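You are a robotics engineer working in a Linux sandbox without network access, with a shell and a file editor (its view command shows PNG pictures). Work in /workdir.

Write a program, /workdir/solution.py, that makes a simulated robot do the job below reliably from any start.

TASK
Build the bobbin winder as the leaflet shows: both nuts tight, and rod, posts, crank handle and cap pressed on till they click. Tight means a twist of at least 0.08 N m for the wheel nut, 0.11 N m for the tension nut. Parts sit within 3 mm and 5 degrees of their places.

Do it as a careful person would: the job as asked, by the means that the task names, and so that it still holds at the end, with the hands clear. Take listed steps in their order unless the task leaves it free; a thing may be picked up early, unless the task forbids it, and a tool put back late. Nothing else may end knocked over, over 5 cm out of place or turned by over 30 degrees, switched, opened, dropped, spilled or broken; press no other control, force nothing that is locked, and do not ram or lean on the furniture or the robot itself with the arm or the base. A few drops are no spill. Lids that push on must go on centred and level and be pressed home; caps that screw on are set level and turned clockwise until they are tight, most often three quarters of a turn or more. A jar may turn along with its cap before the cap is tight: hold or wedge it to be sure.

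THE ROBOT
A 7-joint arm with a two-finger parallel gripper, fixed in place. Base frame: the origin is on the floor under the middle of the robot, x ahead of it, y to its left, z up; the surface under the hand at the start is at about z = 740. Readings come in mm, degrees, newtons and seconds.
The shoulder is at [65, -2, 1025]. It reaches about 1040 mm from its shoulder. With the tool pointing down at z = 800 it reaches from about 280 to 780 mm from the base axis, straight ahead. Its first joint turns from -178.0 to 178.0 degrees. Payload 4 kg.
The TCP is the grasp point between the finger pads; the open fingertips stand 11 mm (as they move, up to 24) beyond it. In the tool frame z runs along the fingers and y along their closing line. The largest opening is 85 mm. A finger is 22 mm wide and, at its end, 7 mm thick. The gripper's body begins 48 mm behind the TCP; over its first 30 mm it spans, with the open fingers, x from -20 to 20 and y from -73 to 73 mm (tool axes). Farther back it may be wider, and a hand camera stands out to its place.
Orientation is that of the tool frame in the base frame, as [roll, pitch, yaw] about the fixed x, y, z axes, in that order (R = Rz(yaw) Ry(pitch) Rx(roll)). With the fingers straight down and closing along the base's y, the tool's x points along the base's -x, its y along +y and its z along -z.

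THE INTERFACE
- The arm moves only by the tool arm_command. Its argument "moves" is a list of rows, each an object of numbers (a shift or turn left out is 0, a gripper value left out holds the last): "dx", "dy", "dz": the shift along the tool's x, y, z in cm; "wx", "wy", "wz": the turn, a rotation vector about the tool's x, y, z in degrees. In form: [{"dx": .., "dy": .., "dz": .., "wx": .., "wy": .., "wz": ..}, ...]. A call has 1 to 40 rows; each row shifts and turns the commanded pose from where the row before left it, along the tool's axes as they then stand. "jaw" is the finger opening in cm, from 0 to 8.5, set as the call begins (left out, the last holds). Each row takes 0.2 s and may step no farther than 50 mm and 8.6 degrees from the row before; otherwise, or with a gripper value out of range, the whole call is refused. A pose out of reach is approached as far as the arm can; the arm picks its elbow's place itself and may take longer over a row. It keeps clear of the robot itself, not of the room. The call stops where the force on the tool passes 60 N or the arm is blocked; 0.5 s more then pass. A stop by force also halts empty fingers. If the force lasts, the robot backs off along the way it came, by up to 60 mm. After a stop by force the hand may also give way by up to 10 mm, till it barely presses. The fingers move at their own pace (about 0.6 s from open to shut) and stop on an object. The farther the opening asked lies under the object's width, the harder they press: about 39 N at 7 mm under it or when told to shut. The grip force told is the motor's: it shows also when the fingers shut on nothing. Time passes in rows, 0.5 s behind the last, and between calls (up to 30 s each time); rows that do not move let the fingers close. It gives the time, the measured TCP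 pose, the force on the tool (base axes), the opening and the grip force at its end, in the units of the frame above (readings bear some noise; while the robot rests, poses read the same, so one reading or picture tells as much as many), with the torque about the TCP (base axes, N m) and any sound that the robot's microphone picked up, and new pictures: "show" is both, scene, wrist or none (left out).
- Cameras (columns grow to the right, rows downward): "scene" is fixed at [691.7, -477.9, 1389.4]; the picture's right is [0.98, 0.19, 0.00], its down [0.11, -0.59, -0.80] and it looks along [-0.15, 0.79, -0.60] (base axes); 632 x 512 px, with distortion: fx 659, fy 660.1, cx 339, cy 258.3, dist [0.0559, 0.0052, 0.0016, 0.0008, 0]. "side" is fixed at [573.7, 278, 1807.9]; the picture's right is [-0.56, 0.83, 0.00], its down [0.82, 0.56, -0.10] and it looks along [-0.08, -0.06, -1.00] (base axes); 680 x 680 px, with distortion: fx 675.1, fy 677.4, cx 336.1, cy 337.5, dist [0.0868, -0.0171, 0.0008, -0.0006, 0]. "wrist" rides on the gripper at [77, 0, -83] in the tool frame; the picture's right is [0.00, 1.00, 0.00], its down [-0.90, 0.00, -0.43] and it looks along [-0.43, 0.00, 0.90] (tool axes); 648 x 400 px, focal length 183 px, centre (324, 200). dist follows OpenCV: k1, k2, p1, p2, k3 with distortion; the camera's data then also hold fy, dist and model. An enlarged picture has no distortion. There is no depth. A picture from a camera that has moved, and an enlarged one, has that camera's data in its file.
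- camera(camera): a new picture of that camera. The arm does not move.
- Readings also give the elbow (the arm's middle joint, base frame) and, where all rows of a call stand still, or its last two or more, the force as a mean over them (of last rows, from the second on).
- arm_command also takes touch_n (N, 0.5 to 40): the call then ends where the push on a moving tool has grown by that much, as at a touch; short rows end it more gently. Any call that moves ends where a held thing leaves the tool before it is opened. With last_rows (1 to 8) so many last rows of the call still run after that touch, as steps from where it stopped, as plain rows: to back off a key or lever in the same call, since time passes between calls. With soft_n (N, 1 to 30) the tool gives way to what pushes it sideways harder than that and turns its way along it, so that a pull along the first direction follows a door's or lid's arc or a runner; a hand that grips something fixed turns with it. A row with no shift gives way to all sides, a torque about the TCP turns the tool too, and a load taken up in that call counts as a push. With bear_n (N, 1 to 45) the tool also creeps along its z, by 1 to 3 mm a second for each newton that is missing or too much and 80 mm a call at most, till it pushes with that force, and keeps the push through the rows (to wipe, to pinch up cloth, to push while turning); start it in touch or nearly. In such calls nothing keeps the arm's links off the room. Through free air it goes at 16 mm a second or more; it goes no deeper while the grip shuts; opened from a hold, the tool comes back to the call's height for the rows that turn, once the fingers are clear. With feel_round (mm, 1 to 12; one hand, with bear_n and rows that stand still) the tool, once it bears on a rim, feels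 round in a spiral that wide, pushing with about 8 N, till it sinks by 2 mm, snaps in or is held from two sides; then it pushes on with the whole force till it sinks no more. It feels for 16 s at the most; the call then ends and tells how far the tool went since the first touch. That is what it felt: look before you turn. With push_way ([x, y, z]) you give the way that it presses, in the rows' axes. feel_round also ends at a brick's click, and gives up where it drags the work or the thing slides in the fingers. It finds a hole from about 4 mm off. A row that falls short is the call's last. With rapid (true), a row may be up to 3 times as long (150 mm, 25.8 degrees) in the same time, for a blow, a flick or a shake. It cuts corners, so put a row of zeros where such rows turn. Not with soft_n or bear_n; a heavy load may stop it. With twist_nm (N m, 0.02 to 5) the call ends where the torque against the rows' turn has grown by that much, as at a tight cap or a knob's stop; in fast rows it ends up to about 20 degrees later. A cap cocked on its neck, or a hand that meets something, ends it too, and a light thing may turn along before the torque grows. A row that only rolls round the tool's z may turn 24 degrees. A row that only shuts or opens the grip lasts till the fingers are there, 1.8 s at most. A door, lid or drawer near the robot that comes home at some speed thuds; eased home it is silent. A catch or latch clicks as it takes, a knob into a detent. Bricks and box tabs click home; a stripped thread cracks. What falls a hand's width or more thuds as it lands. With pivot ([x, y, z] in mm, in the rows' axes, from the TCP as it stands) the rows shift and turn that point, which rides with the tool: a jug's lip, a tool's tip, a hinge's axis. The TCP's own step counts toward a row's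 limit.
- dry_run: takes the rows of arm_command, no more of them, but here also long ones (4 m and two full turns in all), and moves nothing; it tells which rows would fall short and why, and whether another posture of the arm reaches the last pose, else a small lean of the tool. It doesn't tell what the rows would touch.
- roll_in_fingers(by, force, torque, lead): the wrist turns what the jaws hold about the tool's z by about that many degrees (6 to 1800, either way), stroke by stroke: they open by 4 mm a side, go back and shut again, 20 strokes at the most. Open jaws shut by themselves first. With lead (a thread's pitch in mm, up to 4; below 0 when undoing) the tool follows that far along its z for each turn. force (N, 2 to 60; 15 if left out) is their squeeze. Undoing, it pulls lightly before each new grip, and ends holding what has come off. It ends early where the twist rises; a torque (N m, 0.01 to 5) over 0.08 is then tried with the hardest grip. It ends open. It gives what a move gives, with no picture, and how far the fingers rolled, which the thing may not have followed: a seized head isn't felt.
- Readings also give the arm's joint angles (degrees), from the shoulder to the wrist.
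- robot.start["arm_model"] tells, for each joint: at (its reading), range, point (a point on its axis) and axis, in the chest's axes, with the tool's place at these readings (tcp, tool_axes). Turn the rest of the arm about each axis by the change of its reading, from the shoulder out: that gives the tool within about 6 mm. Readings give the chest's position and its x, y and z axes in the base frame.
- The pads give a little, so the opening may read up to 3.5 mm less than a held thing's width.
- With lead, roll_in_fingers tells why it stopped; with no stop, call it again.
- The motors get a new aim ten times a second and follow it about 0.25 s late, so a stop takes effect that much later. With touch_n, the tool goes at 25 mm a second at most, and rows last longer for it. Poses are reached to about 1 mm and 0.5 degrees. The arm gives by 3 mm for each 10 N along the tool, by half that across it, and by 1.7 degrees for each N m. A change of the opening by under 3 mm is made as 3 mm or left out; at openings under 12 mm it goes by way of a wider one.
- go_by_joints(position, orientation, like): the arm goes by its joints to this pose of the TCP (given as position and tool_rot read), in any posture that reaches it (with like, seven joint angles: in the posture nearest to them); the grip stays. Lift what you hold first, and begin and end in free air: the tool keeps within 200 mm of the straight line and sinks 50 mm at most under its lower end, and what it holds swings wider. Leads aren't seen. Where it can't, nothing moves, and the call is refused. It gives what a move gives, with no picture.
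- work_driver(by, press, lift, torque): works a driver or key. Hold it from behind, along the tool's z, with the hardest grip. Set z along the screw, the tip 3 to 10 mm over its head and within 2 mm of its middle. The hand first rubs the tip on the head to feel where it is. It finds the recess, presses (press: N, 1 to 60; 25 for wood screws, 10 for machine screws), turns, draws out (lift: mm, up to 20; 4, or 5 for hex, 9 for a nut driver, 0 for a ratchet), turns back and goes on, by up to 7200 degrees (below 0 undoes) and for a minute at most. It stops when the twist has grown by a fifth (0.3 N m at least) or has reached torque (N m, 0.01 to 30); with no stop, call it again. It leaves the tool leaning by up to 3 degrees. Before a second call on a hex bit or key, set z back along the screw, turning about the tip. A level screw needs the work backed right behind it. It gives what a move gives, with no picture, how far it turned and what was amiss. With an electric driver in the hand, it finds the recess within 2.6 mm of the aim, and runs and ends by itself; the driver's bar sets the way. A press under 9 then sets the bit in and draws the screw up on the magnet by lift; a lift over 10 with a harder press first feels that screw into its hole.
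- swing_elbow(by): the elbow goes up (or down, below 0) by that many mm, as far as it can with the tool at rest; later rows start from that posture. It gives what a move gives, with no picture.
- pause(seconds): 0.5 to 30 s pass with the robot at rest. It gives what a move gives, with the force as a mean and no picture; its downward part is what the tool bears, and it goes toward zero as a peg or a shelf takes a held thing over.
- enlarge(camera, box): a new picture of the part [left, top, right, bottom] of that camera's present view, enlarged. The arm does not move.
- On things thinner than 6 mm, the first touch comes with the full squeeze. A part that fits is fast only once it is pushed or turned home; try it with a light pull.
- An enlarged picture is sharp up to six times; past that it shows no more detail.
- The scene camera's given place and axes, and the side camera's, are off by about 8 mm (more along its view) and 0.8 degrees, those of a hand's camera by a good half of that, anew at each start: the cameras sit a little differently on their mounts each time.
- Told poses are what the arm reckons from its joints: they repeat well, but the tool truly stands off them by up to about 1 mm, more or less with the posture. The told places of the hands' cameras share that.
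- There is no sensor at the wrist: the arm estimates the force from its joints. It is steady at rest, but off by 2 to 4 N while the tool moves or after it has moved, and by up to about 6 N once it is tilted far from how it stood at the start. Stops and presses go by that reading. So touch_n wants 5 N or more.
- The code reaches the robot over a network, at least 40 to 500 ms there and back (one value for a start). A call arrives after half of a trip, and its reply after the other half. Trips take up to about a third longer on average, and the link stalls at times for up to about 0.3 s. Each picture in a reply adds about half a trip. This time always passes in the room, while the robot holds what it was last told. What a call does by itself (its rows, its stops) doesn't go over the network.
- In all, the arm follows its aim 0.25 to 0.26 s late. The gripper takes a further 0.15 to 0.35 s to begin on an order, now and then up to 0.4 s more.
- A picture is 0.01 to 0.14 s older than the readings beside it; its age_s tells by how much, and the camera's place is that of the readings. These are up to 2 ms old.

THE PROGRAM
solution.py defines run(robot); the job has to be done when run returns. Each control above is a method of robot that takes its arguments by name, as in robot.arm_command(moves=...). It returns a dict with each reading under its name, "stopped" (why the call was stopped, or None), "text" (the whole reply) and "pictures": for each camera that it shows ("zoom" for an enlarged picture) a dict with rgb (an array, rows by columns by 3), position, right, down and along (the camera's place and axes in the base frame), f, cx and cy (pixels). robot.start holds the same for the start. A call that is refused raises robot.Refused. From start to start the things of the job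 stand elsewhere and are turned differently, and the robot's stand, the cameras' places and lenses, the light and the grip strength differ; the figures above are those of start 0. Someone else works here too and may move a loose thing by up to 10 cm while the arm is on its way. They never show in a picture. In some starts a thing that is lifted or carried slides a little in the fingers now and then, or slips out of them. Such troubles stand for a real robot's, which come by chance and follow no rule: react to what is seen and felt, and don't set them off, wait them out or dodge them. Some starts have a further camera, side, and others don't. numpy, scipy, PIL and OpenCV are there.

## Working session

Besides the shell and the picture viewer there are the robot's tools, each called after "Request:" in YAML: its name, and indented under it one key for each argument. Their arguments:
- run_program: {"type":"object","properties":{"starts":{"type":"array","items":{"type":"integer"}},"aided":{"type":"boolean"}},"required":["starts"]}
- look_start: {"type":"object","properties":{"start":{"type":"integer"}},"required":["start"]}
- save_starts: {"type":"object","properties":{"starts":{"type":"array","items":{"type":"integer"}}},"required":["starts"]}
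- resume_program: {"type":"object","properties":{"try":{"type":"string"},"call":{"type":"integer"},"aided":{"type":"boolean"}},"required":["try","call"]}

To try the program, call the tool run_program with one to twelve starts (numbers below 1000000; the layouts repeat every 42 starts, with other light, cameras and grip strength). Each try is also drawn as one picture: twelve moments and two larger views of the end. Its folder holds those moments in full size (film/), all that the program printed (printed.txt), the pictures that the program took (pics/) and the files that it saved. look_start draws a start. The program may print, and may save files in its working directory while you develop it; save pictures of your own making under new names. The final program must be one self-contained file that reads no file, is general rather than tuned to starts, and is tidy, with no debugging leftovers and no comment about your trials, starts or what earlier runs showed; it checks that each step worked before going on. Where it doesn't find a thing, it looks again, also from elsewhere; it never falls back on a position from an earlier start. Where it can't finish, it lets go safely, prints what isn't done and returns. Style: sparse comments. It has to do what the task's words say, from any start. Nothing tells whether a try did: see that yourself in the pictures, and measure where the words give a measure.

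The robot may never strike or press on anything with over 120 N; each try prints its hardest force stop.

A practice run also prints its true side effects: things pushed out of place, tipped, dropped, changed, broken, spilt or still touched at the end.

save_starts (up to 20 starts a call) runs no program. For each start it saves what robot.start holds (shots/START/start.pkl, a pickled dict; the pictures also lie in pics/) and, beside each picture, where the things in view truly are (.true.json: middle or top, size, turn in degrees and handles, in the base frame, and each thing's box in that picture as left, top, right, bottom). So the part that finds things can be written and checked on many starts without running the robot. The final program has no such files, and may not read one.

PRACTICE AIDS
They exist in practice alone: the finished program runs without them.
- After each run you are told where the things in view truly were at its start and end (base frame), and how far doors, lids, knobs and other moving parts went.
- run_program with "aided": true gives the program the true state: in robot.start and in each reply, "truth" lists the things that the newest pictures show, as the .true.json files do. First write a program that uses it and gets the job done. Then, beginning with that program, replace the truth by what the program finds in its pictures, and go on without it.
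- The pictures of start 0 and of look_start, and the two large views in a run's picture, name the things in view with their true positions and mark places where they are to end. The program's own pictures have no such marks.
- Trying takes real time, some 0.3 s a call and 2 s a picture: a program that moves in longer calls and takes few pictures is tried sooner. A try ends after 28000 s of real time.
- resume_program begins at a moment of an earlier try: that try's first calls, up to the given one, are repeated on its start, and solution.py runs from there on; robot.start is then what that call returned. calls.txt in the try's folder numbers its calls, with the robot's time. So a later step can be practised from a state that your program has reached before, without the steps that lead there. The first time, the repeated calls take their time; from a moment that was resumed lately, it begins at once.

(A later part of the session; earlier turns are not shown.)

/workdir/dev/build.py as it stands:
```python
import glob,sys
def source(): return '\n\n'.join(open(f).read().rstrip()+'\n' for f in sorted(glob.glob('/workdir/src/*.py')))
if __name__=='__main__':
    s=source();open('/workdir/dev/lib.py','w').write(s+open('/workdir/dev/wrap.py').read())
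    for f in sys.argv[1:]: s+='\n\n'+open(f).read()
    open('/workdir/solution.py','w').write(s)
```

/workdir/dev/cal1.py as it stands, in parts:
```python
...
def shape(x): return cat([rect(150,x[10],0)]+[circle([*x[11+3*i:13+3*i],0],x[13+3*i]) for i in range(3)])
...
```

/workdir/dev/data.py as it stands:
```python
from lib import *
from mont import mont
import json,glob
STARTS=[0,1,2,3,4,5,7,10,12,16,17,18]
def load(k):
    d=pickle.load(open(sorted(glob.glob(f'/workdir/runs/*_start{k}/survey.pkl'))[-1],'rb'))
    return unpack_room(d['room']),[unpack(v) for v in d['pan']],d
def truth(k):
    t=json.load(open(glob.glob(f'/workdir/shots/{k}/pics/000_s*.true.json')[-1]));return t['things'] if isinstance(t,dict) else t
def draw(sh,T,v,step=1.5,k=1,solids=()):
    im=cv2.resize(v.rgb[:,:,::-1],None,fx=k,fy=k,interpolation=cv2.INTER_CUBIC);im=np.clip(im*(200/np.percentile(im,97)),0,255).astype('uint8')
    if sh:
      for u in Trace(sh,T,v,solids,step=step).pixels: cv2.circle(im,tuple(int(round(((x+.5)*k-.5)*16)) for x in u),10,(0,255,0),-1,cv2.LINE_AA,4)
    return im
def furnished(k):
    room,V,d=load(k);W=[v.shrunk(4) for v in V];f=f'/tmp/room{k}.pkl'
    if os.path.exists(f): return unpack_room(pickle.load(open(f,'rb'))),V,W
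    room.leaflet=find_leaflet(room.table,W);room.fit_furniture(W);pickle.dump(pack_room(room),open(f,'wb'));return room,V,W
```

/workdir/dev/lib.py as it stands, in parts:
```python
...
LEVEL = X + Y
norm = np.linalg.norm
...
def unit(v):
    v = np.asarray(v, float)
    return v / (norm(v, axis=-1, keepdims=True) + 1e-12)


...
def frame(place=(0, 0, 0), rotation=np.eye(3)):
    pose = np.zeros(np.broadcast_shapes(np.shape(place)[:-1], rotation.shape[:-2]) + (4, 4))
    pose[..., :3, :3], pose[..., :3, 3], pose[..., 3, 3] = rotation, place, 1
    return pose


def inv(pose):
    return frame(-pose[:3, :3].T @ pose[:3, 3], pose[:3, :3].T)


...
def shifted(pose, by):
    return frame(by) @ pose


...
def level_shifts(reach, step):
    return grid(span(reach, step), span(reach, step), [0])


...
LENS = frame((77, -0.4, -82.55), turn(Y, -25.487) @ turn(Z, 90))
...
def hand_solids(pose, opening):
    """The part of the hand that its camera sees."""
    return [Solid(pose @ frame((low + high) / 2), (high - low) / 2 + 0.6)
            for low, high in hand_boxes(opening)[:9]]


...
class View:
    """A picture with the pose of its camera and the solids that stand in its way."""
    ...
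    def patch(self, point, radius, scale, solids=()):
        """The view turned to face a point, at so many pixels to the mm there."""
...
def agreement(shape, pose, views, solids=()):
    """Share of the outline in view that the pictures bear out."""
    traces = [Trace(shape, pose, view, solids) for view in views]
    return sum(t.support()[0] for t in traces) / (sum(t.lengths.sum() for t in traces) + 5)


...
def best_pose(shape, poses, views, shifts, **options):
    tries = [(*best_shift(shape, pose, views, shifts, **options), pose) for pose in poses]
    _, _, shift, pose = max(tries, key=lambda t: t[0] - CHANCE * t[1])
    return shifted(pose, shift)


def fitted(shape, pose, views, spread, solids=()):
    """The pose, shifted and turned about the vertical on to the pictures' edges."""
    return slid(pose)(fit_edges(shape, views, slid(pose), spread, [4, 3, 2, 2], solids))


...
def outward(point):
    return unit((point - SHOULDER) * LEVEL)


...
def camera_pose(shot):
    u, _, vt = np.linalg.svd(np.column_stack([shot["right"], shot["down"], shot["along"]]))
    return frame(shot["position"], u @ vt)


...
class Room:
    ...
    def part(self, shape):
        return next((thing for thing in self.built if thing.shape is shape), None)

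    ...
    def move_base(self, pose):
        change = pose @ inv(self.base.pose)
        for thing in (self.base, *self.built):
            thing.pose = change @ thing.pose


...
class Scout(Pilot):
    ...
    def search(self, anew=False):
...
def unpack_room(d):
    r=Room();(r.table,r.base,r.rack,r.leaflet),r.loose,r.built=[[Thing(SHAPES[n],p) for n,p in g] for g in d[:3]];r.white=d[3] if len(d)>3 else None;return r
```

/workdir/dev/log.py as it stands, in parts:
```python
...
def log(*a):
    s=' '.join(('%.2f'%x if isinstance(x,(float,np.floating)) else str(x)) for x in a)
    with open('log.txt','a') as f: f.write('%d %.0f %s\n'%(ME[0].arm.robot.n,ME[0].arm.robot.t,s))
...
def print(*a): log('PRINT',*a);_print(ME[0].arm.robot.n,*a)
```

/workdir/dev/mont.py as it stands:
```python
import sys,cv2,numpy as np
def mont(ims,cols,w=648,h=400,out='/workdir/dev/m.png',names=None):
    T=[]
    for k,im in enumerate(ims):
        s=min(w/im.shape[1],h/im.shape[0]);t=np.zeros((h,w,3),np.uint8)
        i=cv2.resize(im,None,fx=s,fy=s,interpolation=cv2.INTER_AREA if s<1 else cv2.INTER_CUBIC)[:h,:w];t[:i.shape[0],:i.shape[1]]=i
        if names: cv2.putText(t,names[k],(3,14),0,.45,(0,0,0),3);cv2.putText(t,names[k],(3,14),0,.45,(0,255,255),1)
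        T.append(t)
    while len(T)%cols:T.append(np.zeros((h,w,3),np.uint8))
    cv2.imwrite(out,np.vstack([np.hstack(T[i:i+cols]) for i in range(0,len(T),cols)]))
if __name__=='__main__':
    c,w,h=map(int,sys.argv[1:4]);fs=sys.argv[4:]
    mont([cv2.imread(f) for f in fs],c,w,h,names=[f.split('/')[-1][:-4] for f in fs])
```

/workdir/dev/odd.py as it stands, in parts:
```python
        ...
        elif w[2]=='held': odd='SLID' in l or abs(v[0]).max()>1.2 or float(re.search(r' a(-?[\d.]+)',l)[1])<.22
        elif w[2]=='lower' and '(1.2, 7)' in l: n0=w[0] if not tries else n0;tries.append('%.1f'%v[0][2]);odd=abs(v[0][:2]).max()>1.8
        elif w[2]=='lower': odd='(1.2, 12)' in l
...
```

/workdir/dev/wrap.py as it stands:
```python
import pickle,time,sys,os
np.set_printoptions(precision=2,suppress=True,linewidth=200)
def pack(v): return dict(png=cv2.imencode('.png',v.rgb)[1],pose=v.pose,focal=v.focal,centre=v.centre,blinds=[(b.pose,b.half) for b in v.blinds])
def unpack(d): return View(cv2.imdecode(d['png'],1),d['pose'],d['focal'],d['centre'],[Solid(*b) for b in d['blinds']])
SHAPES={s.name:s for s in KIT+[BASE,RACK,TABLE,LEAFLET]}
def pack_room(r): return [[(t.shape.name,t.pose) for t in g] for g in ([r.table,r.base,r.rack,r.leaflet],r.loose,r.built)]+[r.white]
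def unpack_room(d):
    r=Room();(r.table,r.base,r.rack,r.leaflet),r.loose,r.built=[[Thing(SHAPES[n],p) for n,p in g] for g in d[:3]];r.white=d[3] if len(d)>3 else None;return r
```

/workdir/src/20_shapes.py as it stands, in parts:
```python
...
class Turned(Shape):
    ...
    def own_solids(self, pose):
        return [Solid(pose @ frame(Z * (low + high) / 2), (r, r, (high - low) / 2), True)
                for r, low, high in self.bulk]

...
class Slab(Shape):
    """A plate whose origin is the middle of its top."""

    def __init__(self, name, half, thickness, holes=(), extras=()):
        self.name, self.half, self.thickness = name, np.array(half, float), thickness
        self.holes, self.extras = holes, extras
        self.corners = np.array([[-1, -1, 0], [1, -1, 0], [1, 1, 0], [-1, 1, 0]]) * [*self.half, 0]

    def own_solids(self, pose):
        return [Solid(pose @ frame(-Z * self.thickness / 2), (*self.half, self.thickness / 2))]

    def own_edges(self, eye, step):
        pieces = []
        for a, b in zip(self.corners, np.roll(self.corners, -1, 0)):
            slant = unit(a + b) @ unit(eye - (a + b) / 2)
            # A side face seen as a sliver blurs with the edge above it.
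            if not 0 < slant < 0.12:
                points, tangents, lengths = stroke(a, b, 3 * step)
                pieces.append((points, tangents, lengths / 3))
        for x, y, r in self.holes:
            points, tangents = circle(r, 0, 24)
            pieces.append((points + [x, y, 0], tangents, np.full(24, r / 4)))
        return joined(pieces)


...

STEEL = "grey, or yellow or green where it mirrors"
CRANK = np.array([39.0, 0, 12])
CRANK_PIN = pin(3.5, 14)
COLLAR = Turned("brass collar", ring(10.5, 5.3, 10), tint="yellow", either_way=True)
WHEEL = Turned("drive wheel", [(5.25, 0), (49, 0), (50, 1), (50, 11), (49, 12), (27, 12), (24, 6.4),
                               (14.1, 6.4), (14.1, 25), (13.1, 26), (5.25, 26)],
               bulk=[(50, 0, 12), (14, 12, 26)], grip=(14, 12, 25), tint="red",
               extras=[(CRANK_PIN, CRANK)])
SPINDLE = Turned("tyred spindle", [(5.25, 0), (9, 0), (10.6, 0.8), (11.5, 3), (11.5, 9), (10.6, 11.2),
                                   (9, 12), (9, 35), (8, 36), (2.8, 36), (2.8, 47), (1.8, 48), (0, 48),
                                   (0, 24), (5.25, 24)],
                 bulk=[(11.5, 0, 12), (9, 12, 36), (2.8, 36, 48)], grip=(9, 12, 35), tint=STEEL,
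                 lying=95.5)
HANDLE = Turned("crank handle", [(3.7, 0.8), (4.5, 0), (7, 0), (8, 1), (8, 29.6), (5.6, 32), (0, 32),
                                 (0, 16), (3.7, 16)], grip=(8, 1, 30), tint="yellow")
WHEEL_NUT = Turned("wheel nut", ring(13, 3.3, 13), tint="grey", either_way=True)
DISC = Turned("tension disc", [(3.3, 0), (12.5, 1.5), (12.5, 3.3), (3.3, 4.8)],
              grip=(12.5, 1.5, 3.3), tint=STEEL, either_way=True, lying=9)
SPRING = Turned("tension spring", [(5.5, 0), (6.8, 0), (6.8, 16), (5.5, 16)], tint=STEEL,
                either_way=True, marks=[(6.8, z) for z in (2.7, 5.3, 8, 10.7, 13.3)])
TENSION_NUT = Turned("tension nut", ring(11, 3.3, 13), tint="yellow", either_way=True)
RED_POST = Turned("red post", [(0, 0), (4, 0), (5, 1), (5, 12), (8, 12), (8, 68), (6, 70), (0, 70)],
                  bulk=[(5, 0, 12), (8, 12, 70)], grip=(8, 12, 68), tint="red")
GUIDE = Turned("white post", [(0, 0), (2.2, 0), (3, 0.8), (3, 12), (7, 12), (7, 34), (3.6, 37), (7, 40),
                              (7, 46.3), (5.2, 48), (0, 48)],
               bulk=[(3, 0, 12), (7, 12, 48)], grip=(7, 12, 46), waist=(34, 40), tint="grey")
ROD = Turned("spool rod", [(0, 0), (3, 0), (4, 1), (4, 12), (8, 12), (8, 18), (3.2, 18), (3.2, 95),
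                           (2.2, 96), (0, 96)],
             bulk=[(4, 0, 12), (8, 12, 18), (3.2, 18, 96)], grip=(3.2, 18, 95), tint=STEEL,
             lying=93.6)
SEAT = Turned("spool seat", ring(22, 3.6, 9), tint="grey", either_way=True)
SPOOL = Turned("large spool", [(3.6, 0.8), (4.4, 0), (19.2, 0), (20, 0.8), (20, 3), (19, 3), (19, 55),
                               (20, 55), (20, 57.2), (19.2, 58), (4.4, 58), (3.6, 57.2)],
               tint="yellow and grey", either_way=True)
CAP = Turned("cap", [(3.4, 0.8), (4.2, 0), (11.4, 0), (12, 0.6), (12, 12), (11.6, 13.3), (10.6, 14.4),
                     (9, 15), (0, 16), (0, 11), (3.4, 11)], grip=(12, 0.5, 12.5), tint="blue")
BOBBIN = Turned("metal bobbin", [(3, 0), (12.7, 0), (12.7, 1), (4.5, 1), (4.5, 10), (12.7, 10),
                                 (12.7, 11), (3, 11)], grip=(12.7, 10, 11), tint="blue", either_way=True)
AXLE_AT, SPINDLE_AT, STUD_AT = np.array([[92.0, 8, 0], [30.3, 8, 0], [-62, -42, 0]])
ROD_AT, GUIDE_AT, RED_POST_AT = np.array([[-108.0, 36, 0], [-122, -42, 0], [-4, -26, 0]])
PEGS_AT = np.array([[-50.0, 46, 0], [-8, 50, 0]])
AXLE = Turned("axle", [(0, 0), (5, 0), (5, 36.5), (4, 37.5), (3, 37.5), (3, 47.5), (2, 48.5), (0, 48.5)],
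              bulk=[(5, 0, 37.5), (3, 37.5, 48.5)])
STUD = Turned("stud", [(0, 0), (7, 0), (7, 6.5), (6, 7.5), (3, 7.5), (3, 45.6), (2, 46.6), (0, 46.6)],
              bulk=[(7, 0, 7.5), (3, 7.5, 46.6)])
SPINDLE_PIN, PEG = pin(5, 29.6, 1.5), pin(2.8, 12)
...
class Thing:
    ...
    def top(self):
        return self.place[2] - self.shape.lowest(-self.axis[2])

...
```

```bash
cd /workdir && export OMP_NUM_THREADS=1 && cat > src/68_steps.py <<'E'
# ---------------------------------------------------------------- the leaflet's steps

# A part ends at a height over a place on the base, and first meets its mate a rise above that.
Step = namedtuple("Step", "shape mate at height rise finish", defaults=[None])
STEPS = [
    Step(COLLAR, AXLE, AXLE_AT, 0, 48.5),
    Step(COLLAR, SPINDLE_PIN, SPINDLE_AT, 0, 29.6),
    Step(WHEEL, AXLE, AXLE_AT, 10, 38.5),
    Step(SPINDLE, SPINDLE_PIN, SPINDLE_AT, 10, 19.6),
    Step(WHEEL_NUT, AXLE, AXLE_AT, 37.5, 11, "screw"),
    Step(HANDLE, CRANK_PIN, CRANK * LEVEL, CRANK[2], 14, "press"),
    Step(DISC, STUD, STUD_AT, 7.5, 39.1),
    Step(DISC, STUD, STUD_AT, 12.5, 34.1),
    Step(SPRING, STUD, STUD_AT, 17.3, 29.3),
    Step(TENSION_NUT, STUD, STUD_AT, 33.5, 13.1, "screw"),
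    Step(GUIDE, hole(3.25), GUIDE_AT, -12, 12, "press"),
    Step(RED_POST, hole(5.25), RED_POST_AT, -12, 12, "press"),
    Step(ROD, hole(4.3), ROD_AT, -12, 12, "press"),
    Step(SEAT, ROD, ROD_AT, 6, 78),
    Step(SPOOL, ROD, ROD_AT, 15, 69),
    Step(CAP, ROD, ROD_AT, 73, 11, "press"),
    Step(BOBBIN, PEG, PEGS_AT[0], 0, 12),
    Step(BOBBIN, PEG, PEGS_AT[1], 0, 12),
    Step(BOBBIN, SPINDLE, SPINDLE_AT, 46, 12)]
SHORT_OF_HOME = {None: 0.0, "press": 1.5, "screw": 6.2}  # where a part comes to rest by itself


def home_of(step, room):
    carrier = room.part(WHEEL) if step.shape is HANDLE else room.base
    return Thing(step.shape, carrier.pose @ frame(step.at + Z * step.height))
E
python3 - <<'E'
p='src/20_shapes.py';s=open(p).read()
s=s.replace('''    """A plate whose origin is the middle of its top."""
''','''    """A plate whose origin is the middle of its top."""
    height = 0.0
''')
s=s.replace('''STEEL = "grey''','''def hole(radius):
    return Slab("hole", (0, 0), 0, holes=[(0, 0, radius)])


STEEL = "grey''')
open(p,'w').write(s)
E
python3 dev/build.py; cat runs/032_start5/pics/300_zoom.json | tr -d ' \n' | cut -c1-500; cat >> dev/data.py <<'E'
class Run:
    def __init__(s,name):
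        s.d='/workdir/runs/'+name;calls=[l.split() for l in open(s.d+'/calls.txt') if l[0].isdigit()]
        ns=[int(c[0]) for c in calls if c[3] in('camera','enlarge')]
        fs=sorted((f for f in glob.glob(s.d+'/pics/*.png') if '/000_' not in f),key=lambda f:int(f.split('/')[-1].split('_')[0]))
        s.pic=dict(zip(ns[::-1],fs[::-1]));s.log=[l for l in open(s.d+'/log.txt') if l[0].isdigit()]
        s.states=sorted((pickle.load(open(f,'rb')) for f in glob.glob(s.d+'/state*.pkl')),key=lambda d:d['n']);assert len(ns)>=len(fs)-1,(len(ns),len(fs))
    def state(s,n): return [d for d in s.states if d['n']<n][-1]
    def view(s,n,opening=85):
        f=s.pic[n];j=json.load(open(f[:-3]+'json'));told=camera_pose(j);tool=told@inv(LENS)
        v=View(cv2.imread(f)[:,:,::-1].copy(),told@s.states[0]['mount'],j['f'],(j['cx']-.5,j['cy']-.5),hand_solids(tool,opening));v.tool=tool;return v
E
cat > dev/t13.py <<'E'
from data import *
import re
ims=[];names=[];D=[]
for name in sys.argv[1:]:
    R=Run(name);out=[]
    for i,l in enumerate(R.log):
        w=l.split()
        if w[2]=='took': op=float(w[3])
        if w[2]!='base': continue
        n=int(w[0]);d=R.state(n);room=unpack_room(d['room']);st=STEPS[d['k']];used=home_of(st,room).place+np.array(re.findall(r'\[(.*)\]',l)[0].split(),float)
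        room.move_base(unpack_room(R.states[0]['room']).base.pose)
        v=R.view(n,op);home=home_of(st,room);top=home.place+Z*st.rise;pose=shifted(home.pose,Z*(st.rise-st.mate.height))
        solids=[s for t in room.built if t.shape is not st.mate for s in t.shape.own_solids(t.pose)]+st.shape.solids(shifted(home.pose,Z*(st.rise+14)))
        c,f=[[v.patch(top,36,s,solids)] for s in (2,5)]
        p=best_pose(st.mate,[pose],c,level_shifts(5,.5),exact=True);p=fitted(st.mate,p,f,[1,1,.1,.01]);a=agreement(st.mate,p,f)
        x=unit((v.eye-top)*LEVEL);B=np.array([x,np.cross(Z,x)]);e=B@(p-pose)[:3,3];u=B@(used-home.place)
        t=[float(re.findall(r'\[(.*?)\]',m)[0].split()[2]) for m in R.log[i:i+9] if '(1.2, 7)' in m][0]
        out.append('%d:%.1f,%.1f a%.2f%s'%(d['k'],*e,a,' MISS(%.1f,%.1f)'%tuple(u-e) if t>5 else ' ok(%.1f,%.1f)'%tuple(u-e) if norm(u-e)>1 else ''));D.append([*e,*u])
        ims.append(draw(st.mate,p,f[0],2));names.append(out[-1][:20])
    print(name,' | '.join(out))
print(np.median(D,0),np.std(D,0))
mont(ims[:24],6,210,210,names=names)
E
cd dev; python3 t13.py 032_start{2,3,4,5,6}
```

```text
032_start2 0:-0.0,0.0 a0.55 | 1:-0.1,0.1 a0.50 | 2:-2.6,-6.6 a0.00 ok(2.2,6.5) | 3:-2.2,-0.4 a0.41 ok(2.5,0.3) | 4:1.6,0.3 a0.24 ok(-1.5,-0.2) | 5:2.0,4.6 a-0.03 ok(-1.7,-4.3) | 6:-0.0,0.1 a0.54 | 7:5.1,0.3 a0.32 ok(-5.0,-0.3) | 8:0.1,-0.1 a0.50 | 9:6.2,-2.5 a0.30 ok(-6.0,2.6) | 10:4.9,-5.6 a-0.01 MISS(-4.5,5.4) | 11:0.1,-0.1 a0.63 MISS(0.2,0.0) | 12:-0.2,0.1 a0.58 MISS(0.1,-0.0) | 13:-6.4,2.9 a0.00 ok(6.4,-3.0) | 14:-6.8,1.9 a0.00 ok(6.6,-1.9) | 15:3.6,-6.1 a0.00 ok(-3.4,6.1) | 16:0.2,-0.0 a0.33 | 17:0.0,-2.5 a0.23 ok(-0.2,2.3) | 18:0.4,-0.5 a0.51
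032_start3 0:0.1,-0.0 a0.52 | 1:0.1,-0.1 a0.33 | 2:5.2,-4.7 a0.00 ok(-4.8,4.8) | 3:3.0,0.9 a0.30 ok(-2.9,-0.8) | 4:-0.1,0.0 a0.48 MISS(2.1,0.0) | 5:-6.7,2.2 a0.00 ok(7.1,-3.2) | 6:0.2,0.2 a0.50 | 7:2.6,-0.3 a0.42 ok(-2.6,0.3) | 8:-0.4,-0.2 a0.45 | 9:-4.7,0.1 a0.23 MISS(5.8,-0.2) | 9:-5.1,0.3 a0.25 MISS(4.6,-0.1) | 9:5.3,-4.6 a-0.08 ok(-5.0,4.0) | 10:0.8,-0.3 a0.51 MISS(-0.9,-0.6) | 11:0.1,-0.1 a0.62 | 12:0.1,-0.1 a0.62 | 13:-5.4,-0.4 a0.30 ok(5.8,0.1) | 14:-1.8,-0.3 a0.27 MISS(2.1,0.2) | 15:2.0,0.0 a0.33 ok(-2.2,-0.3) | 16:0.3,-0.1 a0.28 | 17:1.6,0.2 a0.13 ok(-1.3,-0.2) | 18:0.8,0.2 a0.46
032_start4 0:0.3,0.2 a0.57 | 1:0.2,0.3 a0.37 | 2:-2.0,-6.8 a0.00 ok(1.2,7.4) | 3:3.9,-3.9 a0.18 ok(-3.5,4.1) | 4:-3.6,6.1 a0.00 ok(4.0,-6.3) | 5:5.7,-4.4 a0.01 ok(-6.1,4.3) | 6:0.2,0.2 a0.52 | 7:0.9,0.2 a0.44 | 8:0.1,0.3 a0.43 | 9:2.4,0.4 a0.31 ok(-1.8,0.0) | 10:1.5,-6.9 a0.01 ok(-1.2,7.3) | 11:-0.0,0.3 a0.64 MISS(-0.0,0.1) | 12:0.2,0.3 a0.65 | 13:-4.0,-0.6 a0.26 ok(4.4,0.0) | 14:-3.4,6.2 a0.00 ok(3.5,-6.6) | 15:2.7,0.3 a0.29 ok(-2.5,-0.0) | 16:1.5,-0.8 a0.13 ok(-1.1,0.9) | 17:-2.1,-3.8 a0.14 ok(1.7,3.6) | 18:0.6,0.5 a0.41
032_start5 0:-0.1,0.1 a0.63 | 1:-0.3,0.3 a0.67 | 2:1.2,7.0 a0.00 ok(-1.5,-6.7) | 3:4.5,0.4 a0.28 ok(-4.3,-0.3) | 4:-2.8,-0.0 a0.18 ok(2.4,0.1) | 5:-0.5,-0.1 a0.48 | 6:-0.1,0.0 a0.55 | 7:0.4,0.1 a0.50 MISS(-0.2,-0.0) | 7:5.7,-0.0 a0.26 MISS(-5.9,0.0) | 8:0.3,0.2 a0.55 | 9:-0.2,0.3 a0.33 | 10:-0.1,0.4 a0.56 | 11:0.1,0.4 a0.64 | 12:0.3,0.1 a0.58 | 13:-3.4,0.1 a0.29 ok(3.4,0.1) | 14:1.1,0.1 a0.04 ok(-1.0,-0.1) | 15:3.0,0.5 a0.37 MISS(0.1,0.1) | 15:1.1,-7.0 a0.00 MISS(-3.6,6.7) | 15:1.7,0.3 a0.25 MISS(1.4,0.3) | 15:-1.9,7.1 a0.11 MISS(2.3,-6.6) | 15:2.0,0.3 a0.27 ok(-2.2,-0.1) | 16:-0.1,-0.1 a0.39 MISS(0.2,-0.1) | 17:3.7,0.0 a0.25 ok(-3.3,0.3) | 18:0.5,0.5 a0.47
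032_start6 0:-0.2,-0.1 a0.39 | 1:-0.2,0.2 a0.48 | 2:3.5,-6.1 a0.00 ok(-4.5,6.2) | 3:2.0,0.0 a0.30 ok(-2.1,0.0) | 4:-0.1,0.1 a0.41 | 5:-2.2,-1.0 a0.17 ok(2.5,1.1) | 6:-0.2,-0.1 a0.42 | 7:-0.4,0.0 a0.43 | 8:-0.4,0.1 a0.33 | 9:-0.5,-0.2 a0.39 | 10:1.0,0.1 a0.50 MISS(-0.7,0.0) | 11:0.0,-0.1 a0.58 | 12:0.1,-0.1 a0.57 | 13:-3.9,-0.0 a0.25 ok(4.2,-0.1) | 14:0.1,0.3 a0.36 | 15:2.1,1.0 a0.13 ok(-2.2,-0.8) | 16:0.3,0.0 a0.13 | 17:2.1,0.1 a0.09 ok(-2.5,-0.3) | 18:0.2,0.3 a0.39
[0.11 0.06 0.13 0.06] [2.58 2.45 0.61 0.27]cat: runs/032_start5/pics/300_zoom.json: No such file or directory
```

View /workdir/dev/m.png

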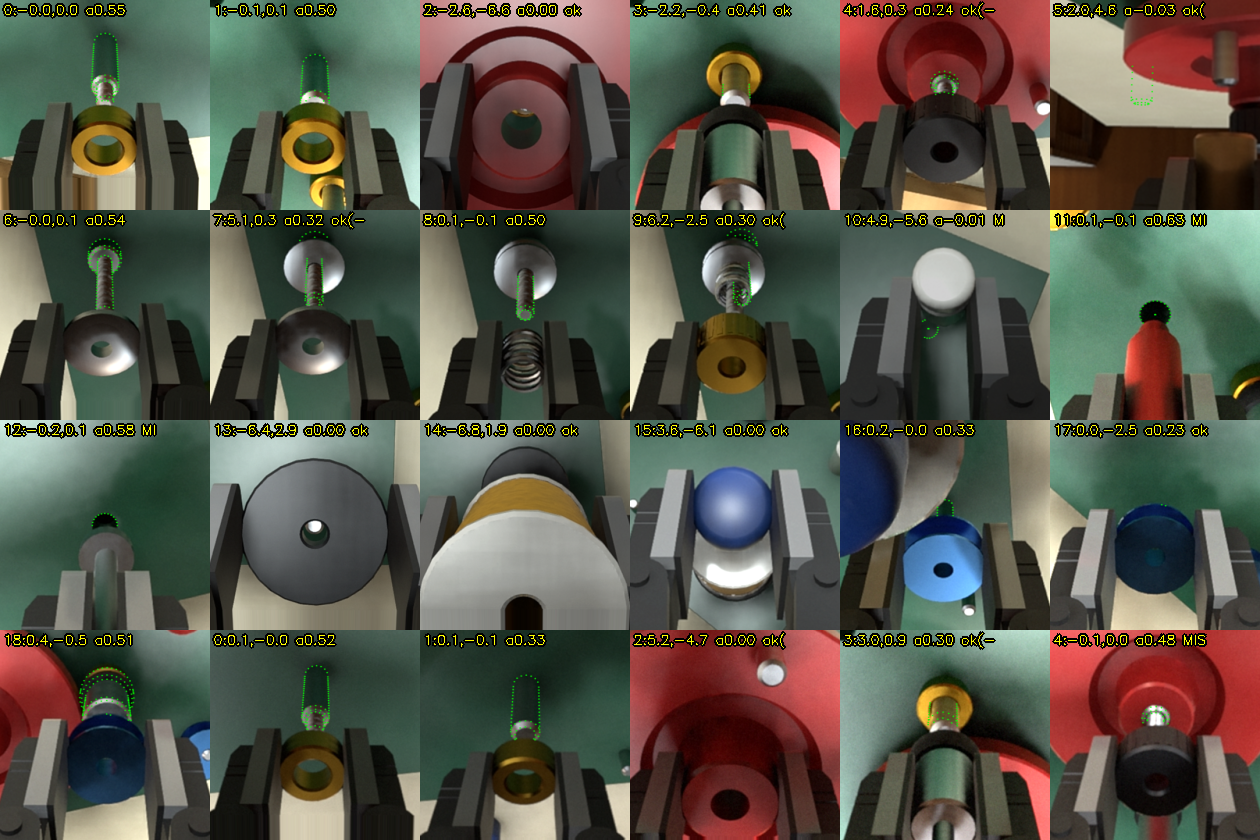

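```bash
cd /workdir/dev && export OMP_NUM_THREADS=1 && cat > t14.py <<'E'
from data import *
import re
vec=lambda l:[np.array(x.split(),float) for x in re.findall(r'\[([-\d. e+]+)\]',l)]
S=[];H={}
for name in sys.argv[1:]:
    R=Run(name);held=[];tries=[]
    for l in R.log:
        w=l.split()
        if w[2]=='STEP': k=int(w[3])
        if w[2]=='plan': held=[];tries=[];tilt=w[6];slid=False
        if w[2]=='held': held.append((vec(l)[0][0],float(re.search(r'(-?[\d.]+)deg',l)[1])));T=R.view(int(w[0])).tool;slid|='SLID' in l
        if '(1.2, 7)' in l:
            x=unit(T[:3,0]*LEVEL);B=np.array([x,np.cross(Z,x)]);tries.append([*B@vec(l)[0],*B@vec(l)[1],x@outward(T[:3,3])])
        if w[2]=='check' and tries:
            if not slid:
                H.setdefault(k,[]).append(np.sum(held[:2],0))
                if len(tries)==1: S.append(tries[0])
                else: print(name[-2:],k,tilt,'held',np.array(held)[:4].ravel().round(1),'first',np.array(tries[0][:2]),'last',np.array(tries[-1]))
            tries=[]
print(len(S),np.mean(S,0),np.std(S,0));print({k:np.mean(v,0).round(1).tolist() for k,v in H.items()})
E
python3 t14.py 032_start{1,2,3,4,5,6}
```

```text
t1 6 12 held [ 0.3 -0.  -0.9  0.  -0.2 -0.2 -0.  -0.2] first [0.94 0.64] last [-0.69  0.09  2.    0.93  0.95]
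t2 10 45 held [ 0.2 -0.1  0.   0.   0.   0.  -0.  -0.1] first [-0.14 -0.39] last [ 0.58 -0.19 -1.7   0.22  0.33]
t2 11 0 held [-0.1 -0.2 -0.   0.   0.   0.   0.   0. ] first [0.32 0.61] last [ 0.87  0.31 -2.08 -0.39  0.53]
t2 12 12 held [-0.2  0.   0.   0.  -0.1 -0.1 -0.  -0.1] first [ 0.39 -0.31] last [ 0.58 -0.24 -1.58  0.93  0.81]
t3 4 0 held [-0.2  0.1  0.   0.1  0.   0.  -0.   0. ] first [-0.01 -0.5 ] last [ 0.37  0.31  0.27  1.58 -0.28]
t3 10 53 held [ 0.  -0.2  0.3  0.1  0.   0.1  0.   0.1] first [-0.08 -0.64] last [ 0.2  -0.56 -1.89  2.55 -0.11]
t3 14 12 held [-0.8  0.2 -0.  -0.1  0.  -0.   0.   0. ] first [ 0.37 -0.29] last [ 0.32 -0.23 -1.56  1.55  0.87]
t4 11 0 held [ 0.   0.2  0.   0.   0.   0.   0.  -0. ] first [0.05 0.63] last [ 0.24  0.77  2.23 -0.71  0.51]
t6 10 53 held [ 0.1 -0.  -0.   0.1 -0.   0.1 -0.   0. ] first [0.76 0.34] last [ 0.54 -0.02 -2.47  1.09  0.98]
88 [-0.03  0.05 -0.27 -0.63  0.39] [0.46 0.32 1.39 1.62 0.34]
{0: [-0.1, -0.2], 1: [-0.1, -0.2], 2: [0.1, -0.2], 3: [-0.3, -0.7], 4: [-0.1, 0.1], 5: [0.6, 0.0], 6: [-0.1, -0.1], 7: [-0.2, -0.2], 8: [0.2, 0.0], 9: [-0.2, -0.0], 10: [0.2, -0.0], 11: [0.1, -0.1], 12: [0.4, 0.3], 13: [-0.2, -0.1], 14: [-0.4, 0.1], 15: [-0.4, 0.0], 16: [0.0, -0.3], 17: [0.7, -0.1], 18: [-0.1, -0.3]}
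```

```bash
cd /workdir && ls && wc -l src/*
```

```text
dev
pics
runs
shots
solution.py
src
start0
  129 src/10_geometry.py
  248 src/20_shapes.py
   73 src/30_hand.py
  174 src/40_vision.py
  206 src/50_arm.py
  115 src/60_room.py
  164 src/62_finder.py
  175 src/65_planner.py
   30 src/68_steps.py
   69 src/70_pilot.py
  142 src/75_survey.py
  249 src/80_handling.py
   88 src/90_job.py
 1862 total
```

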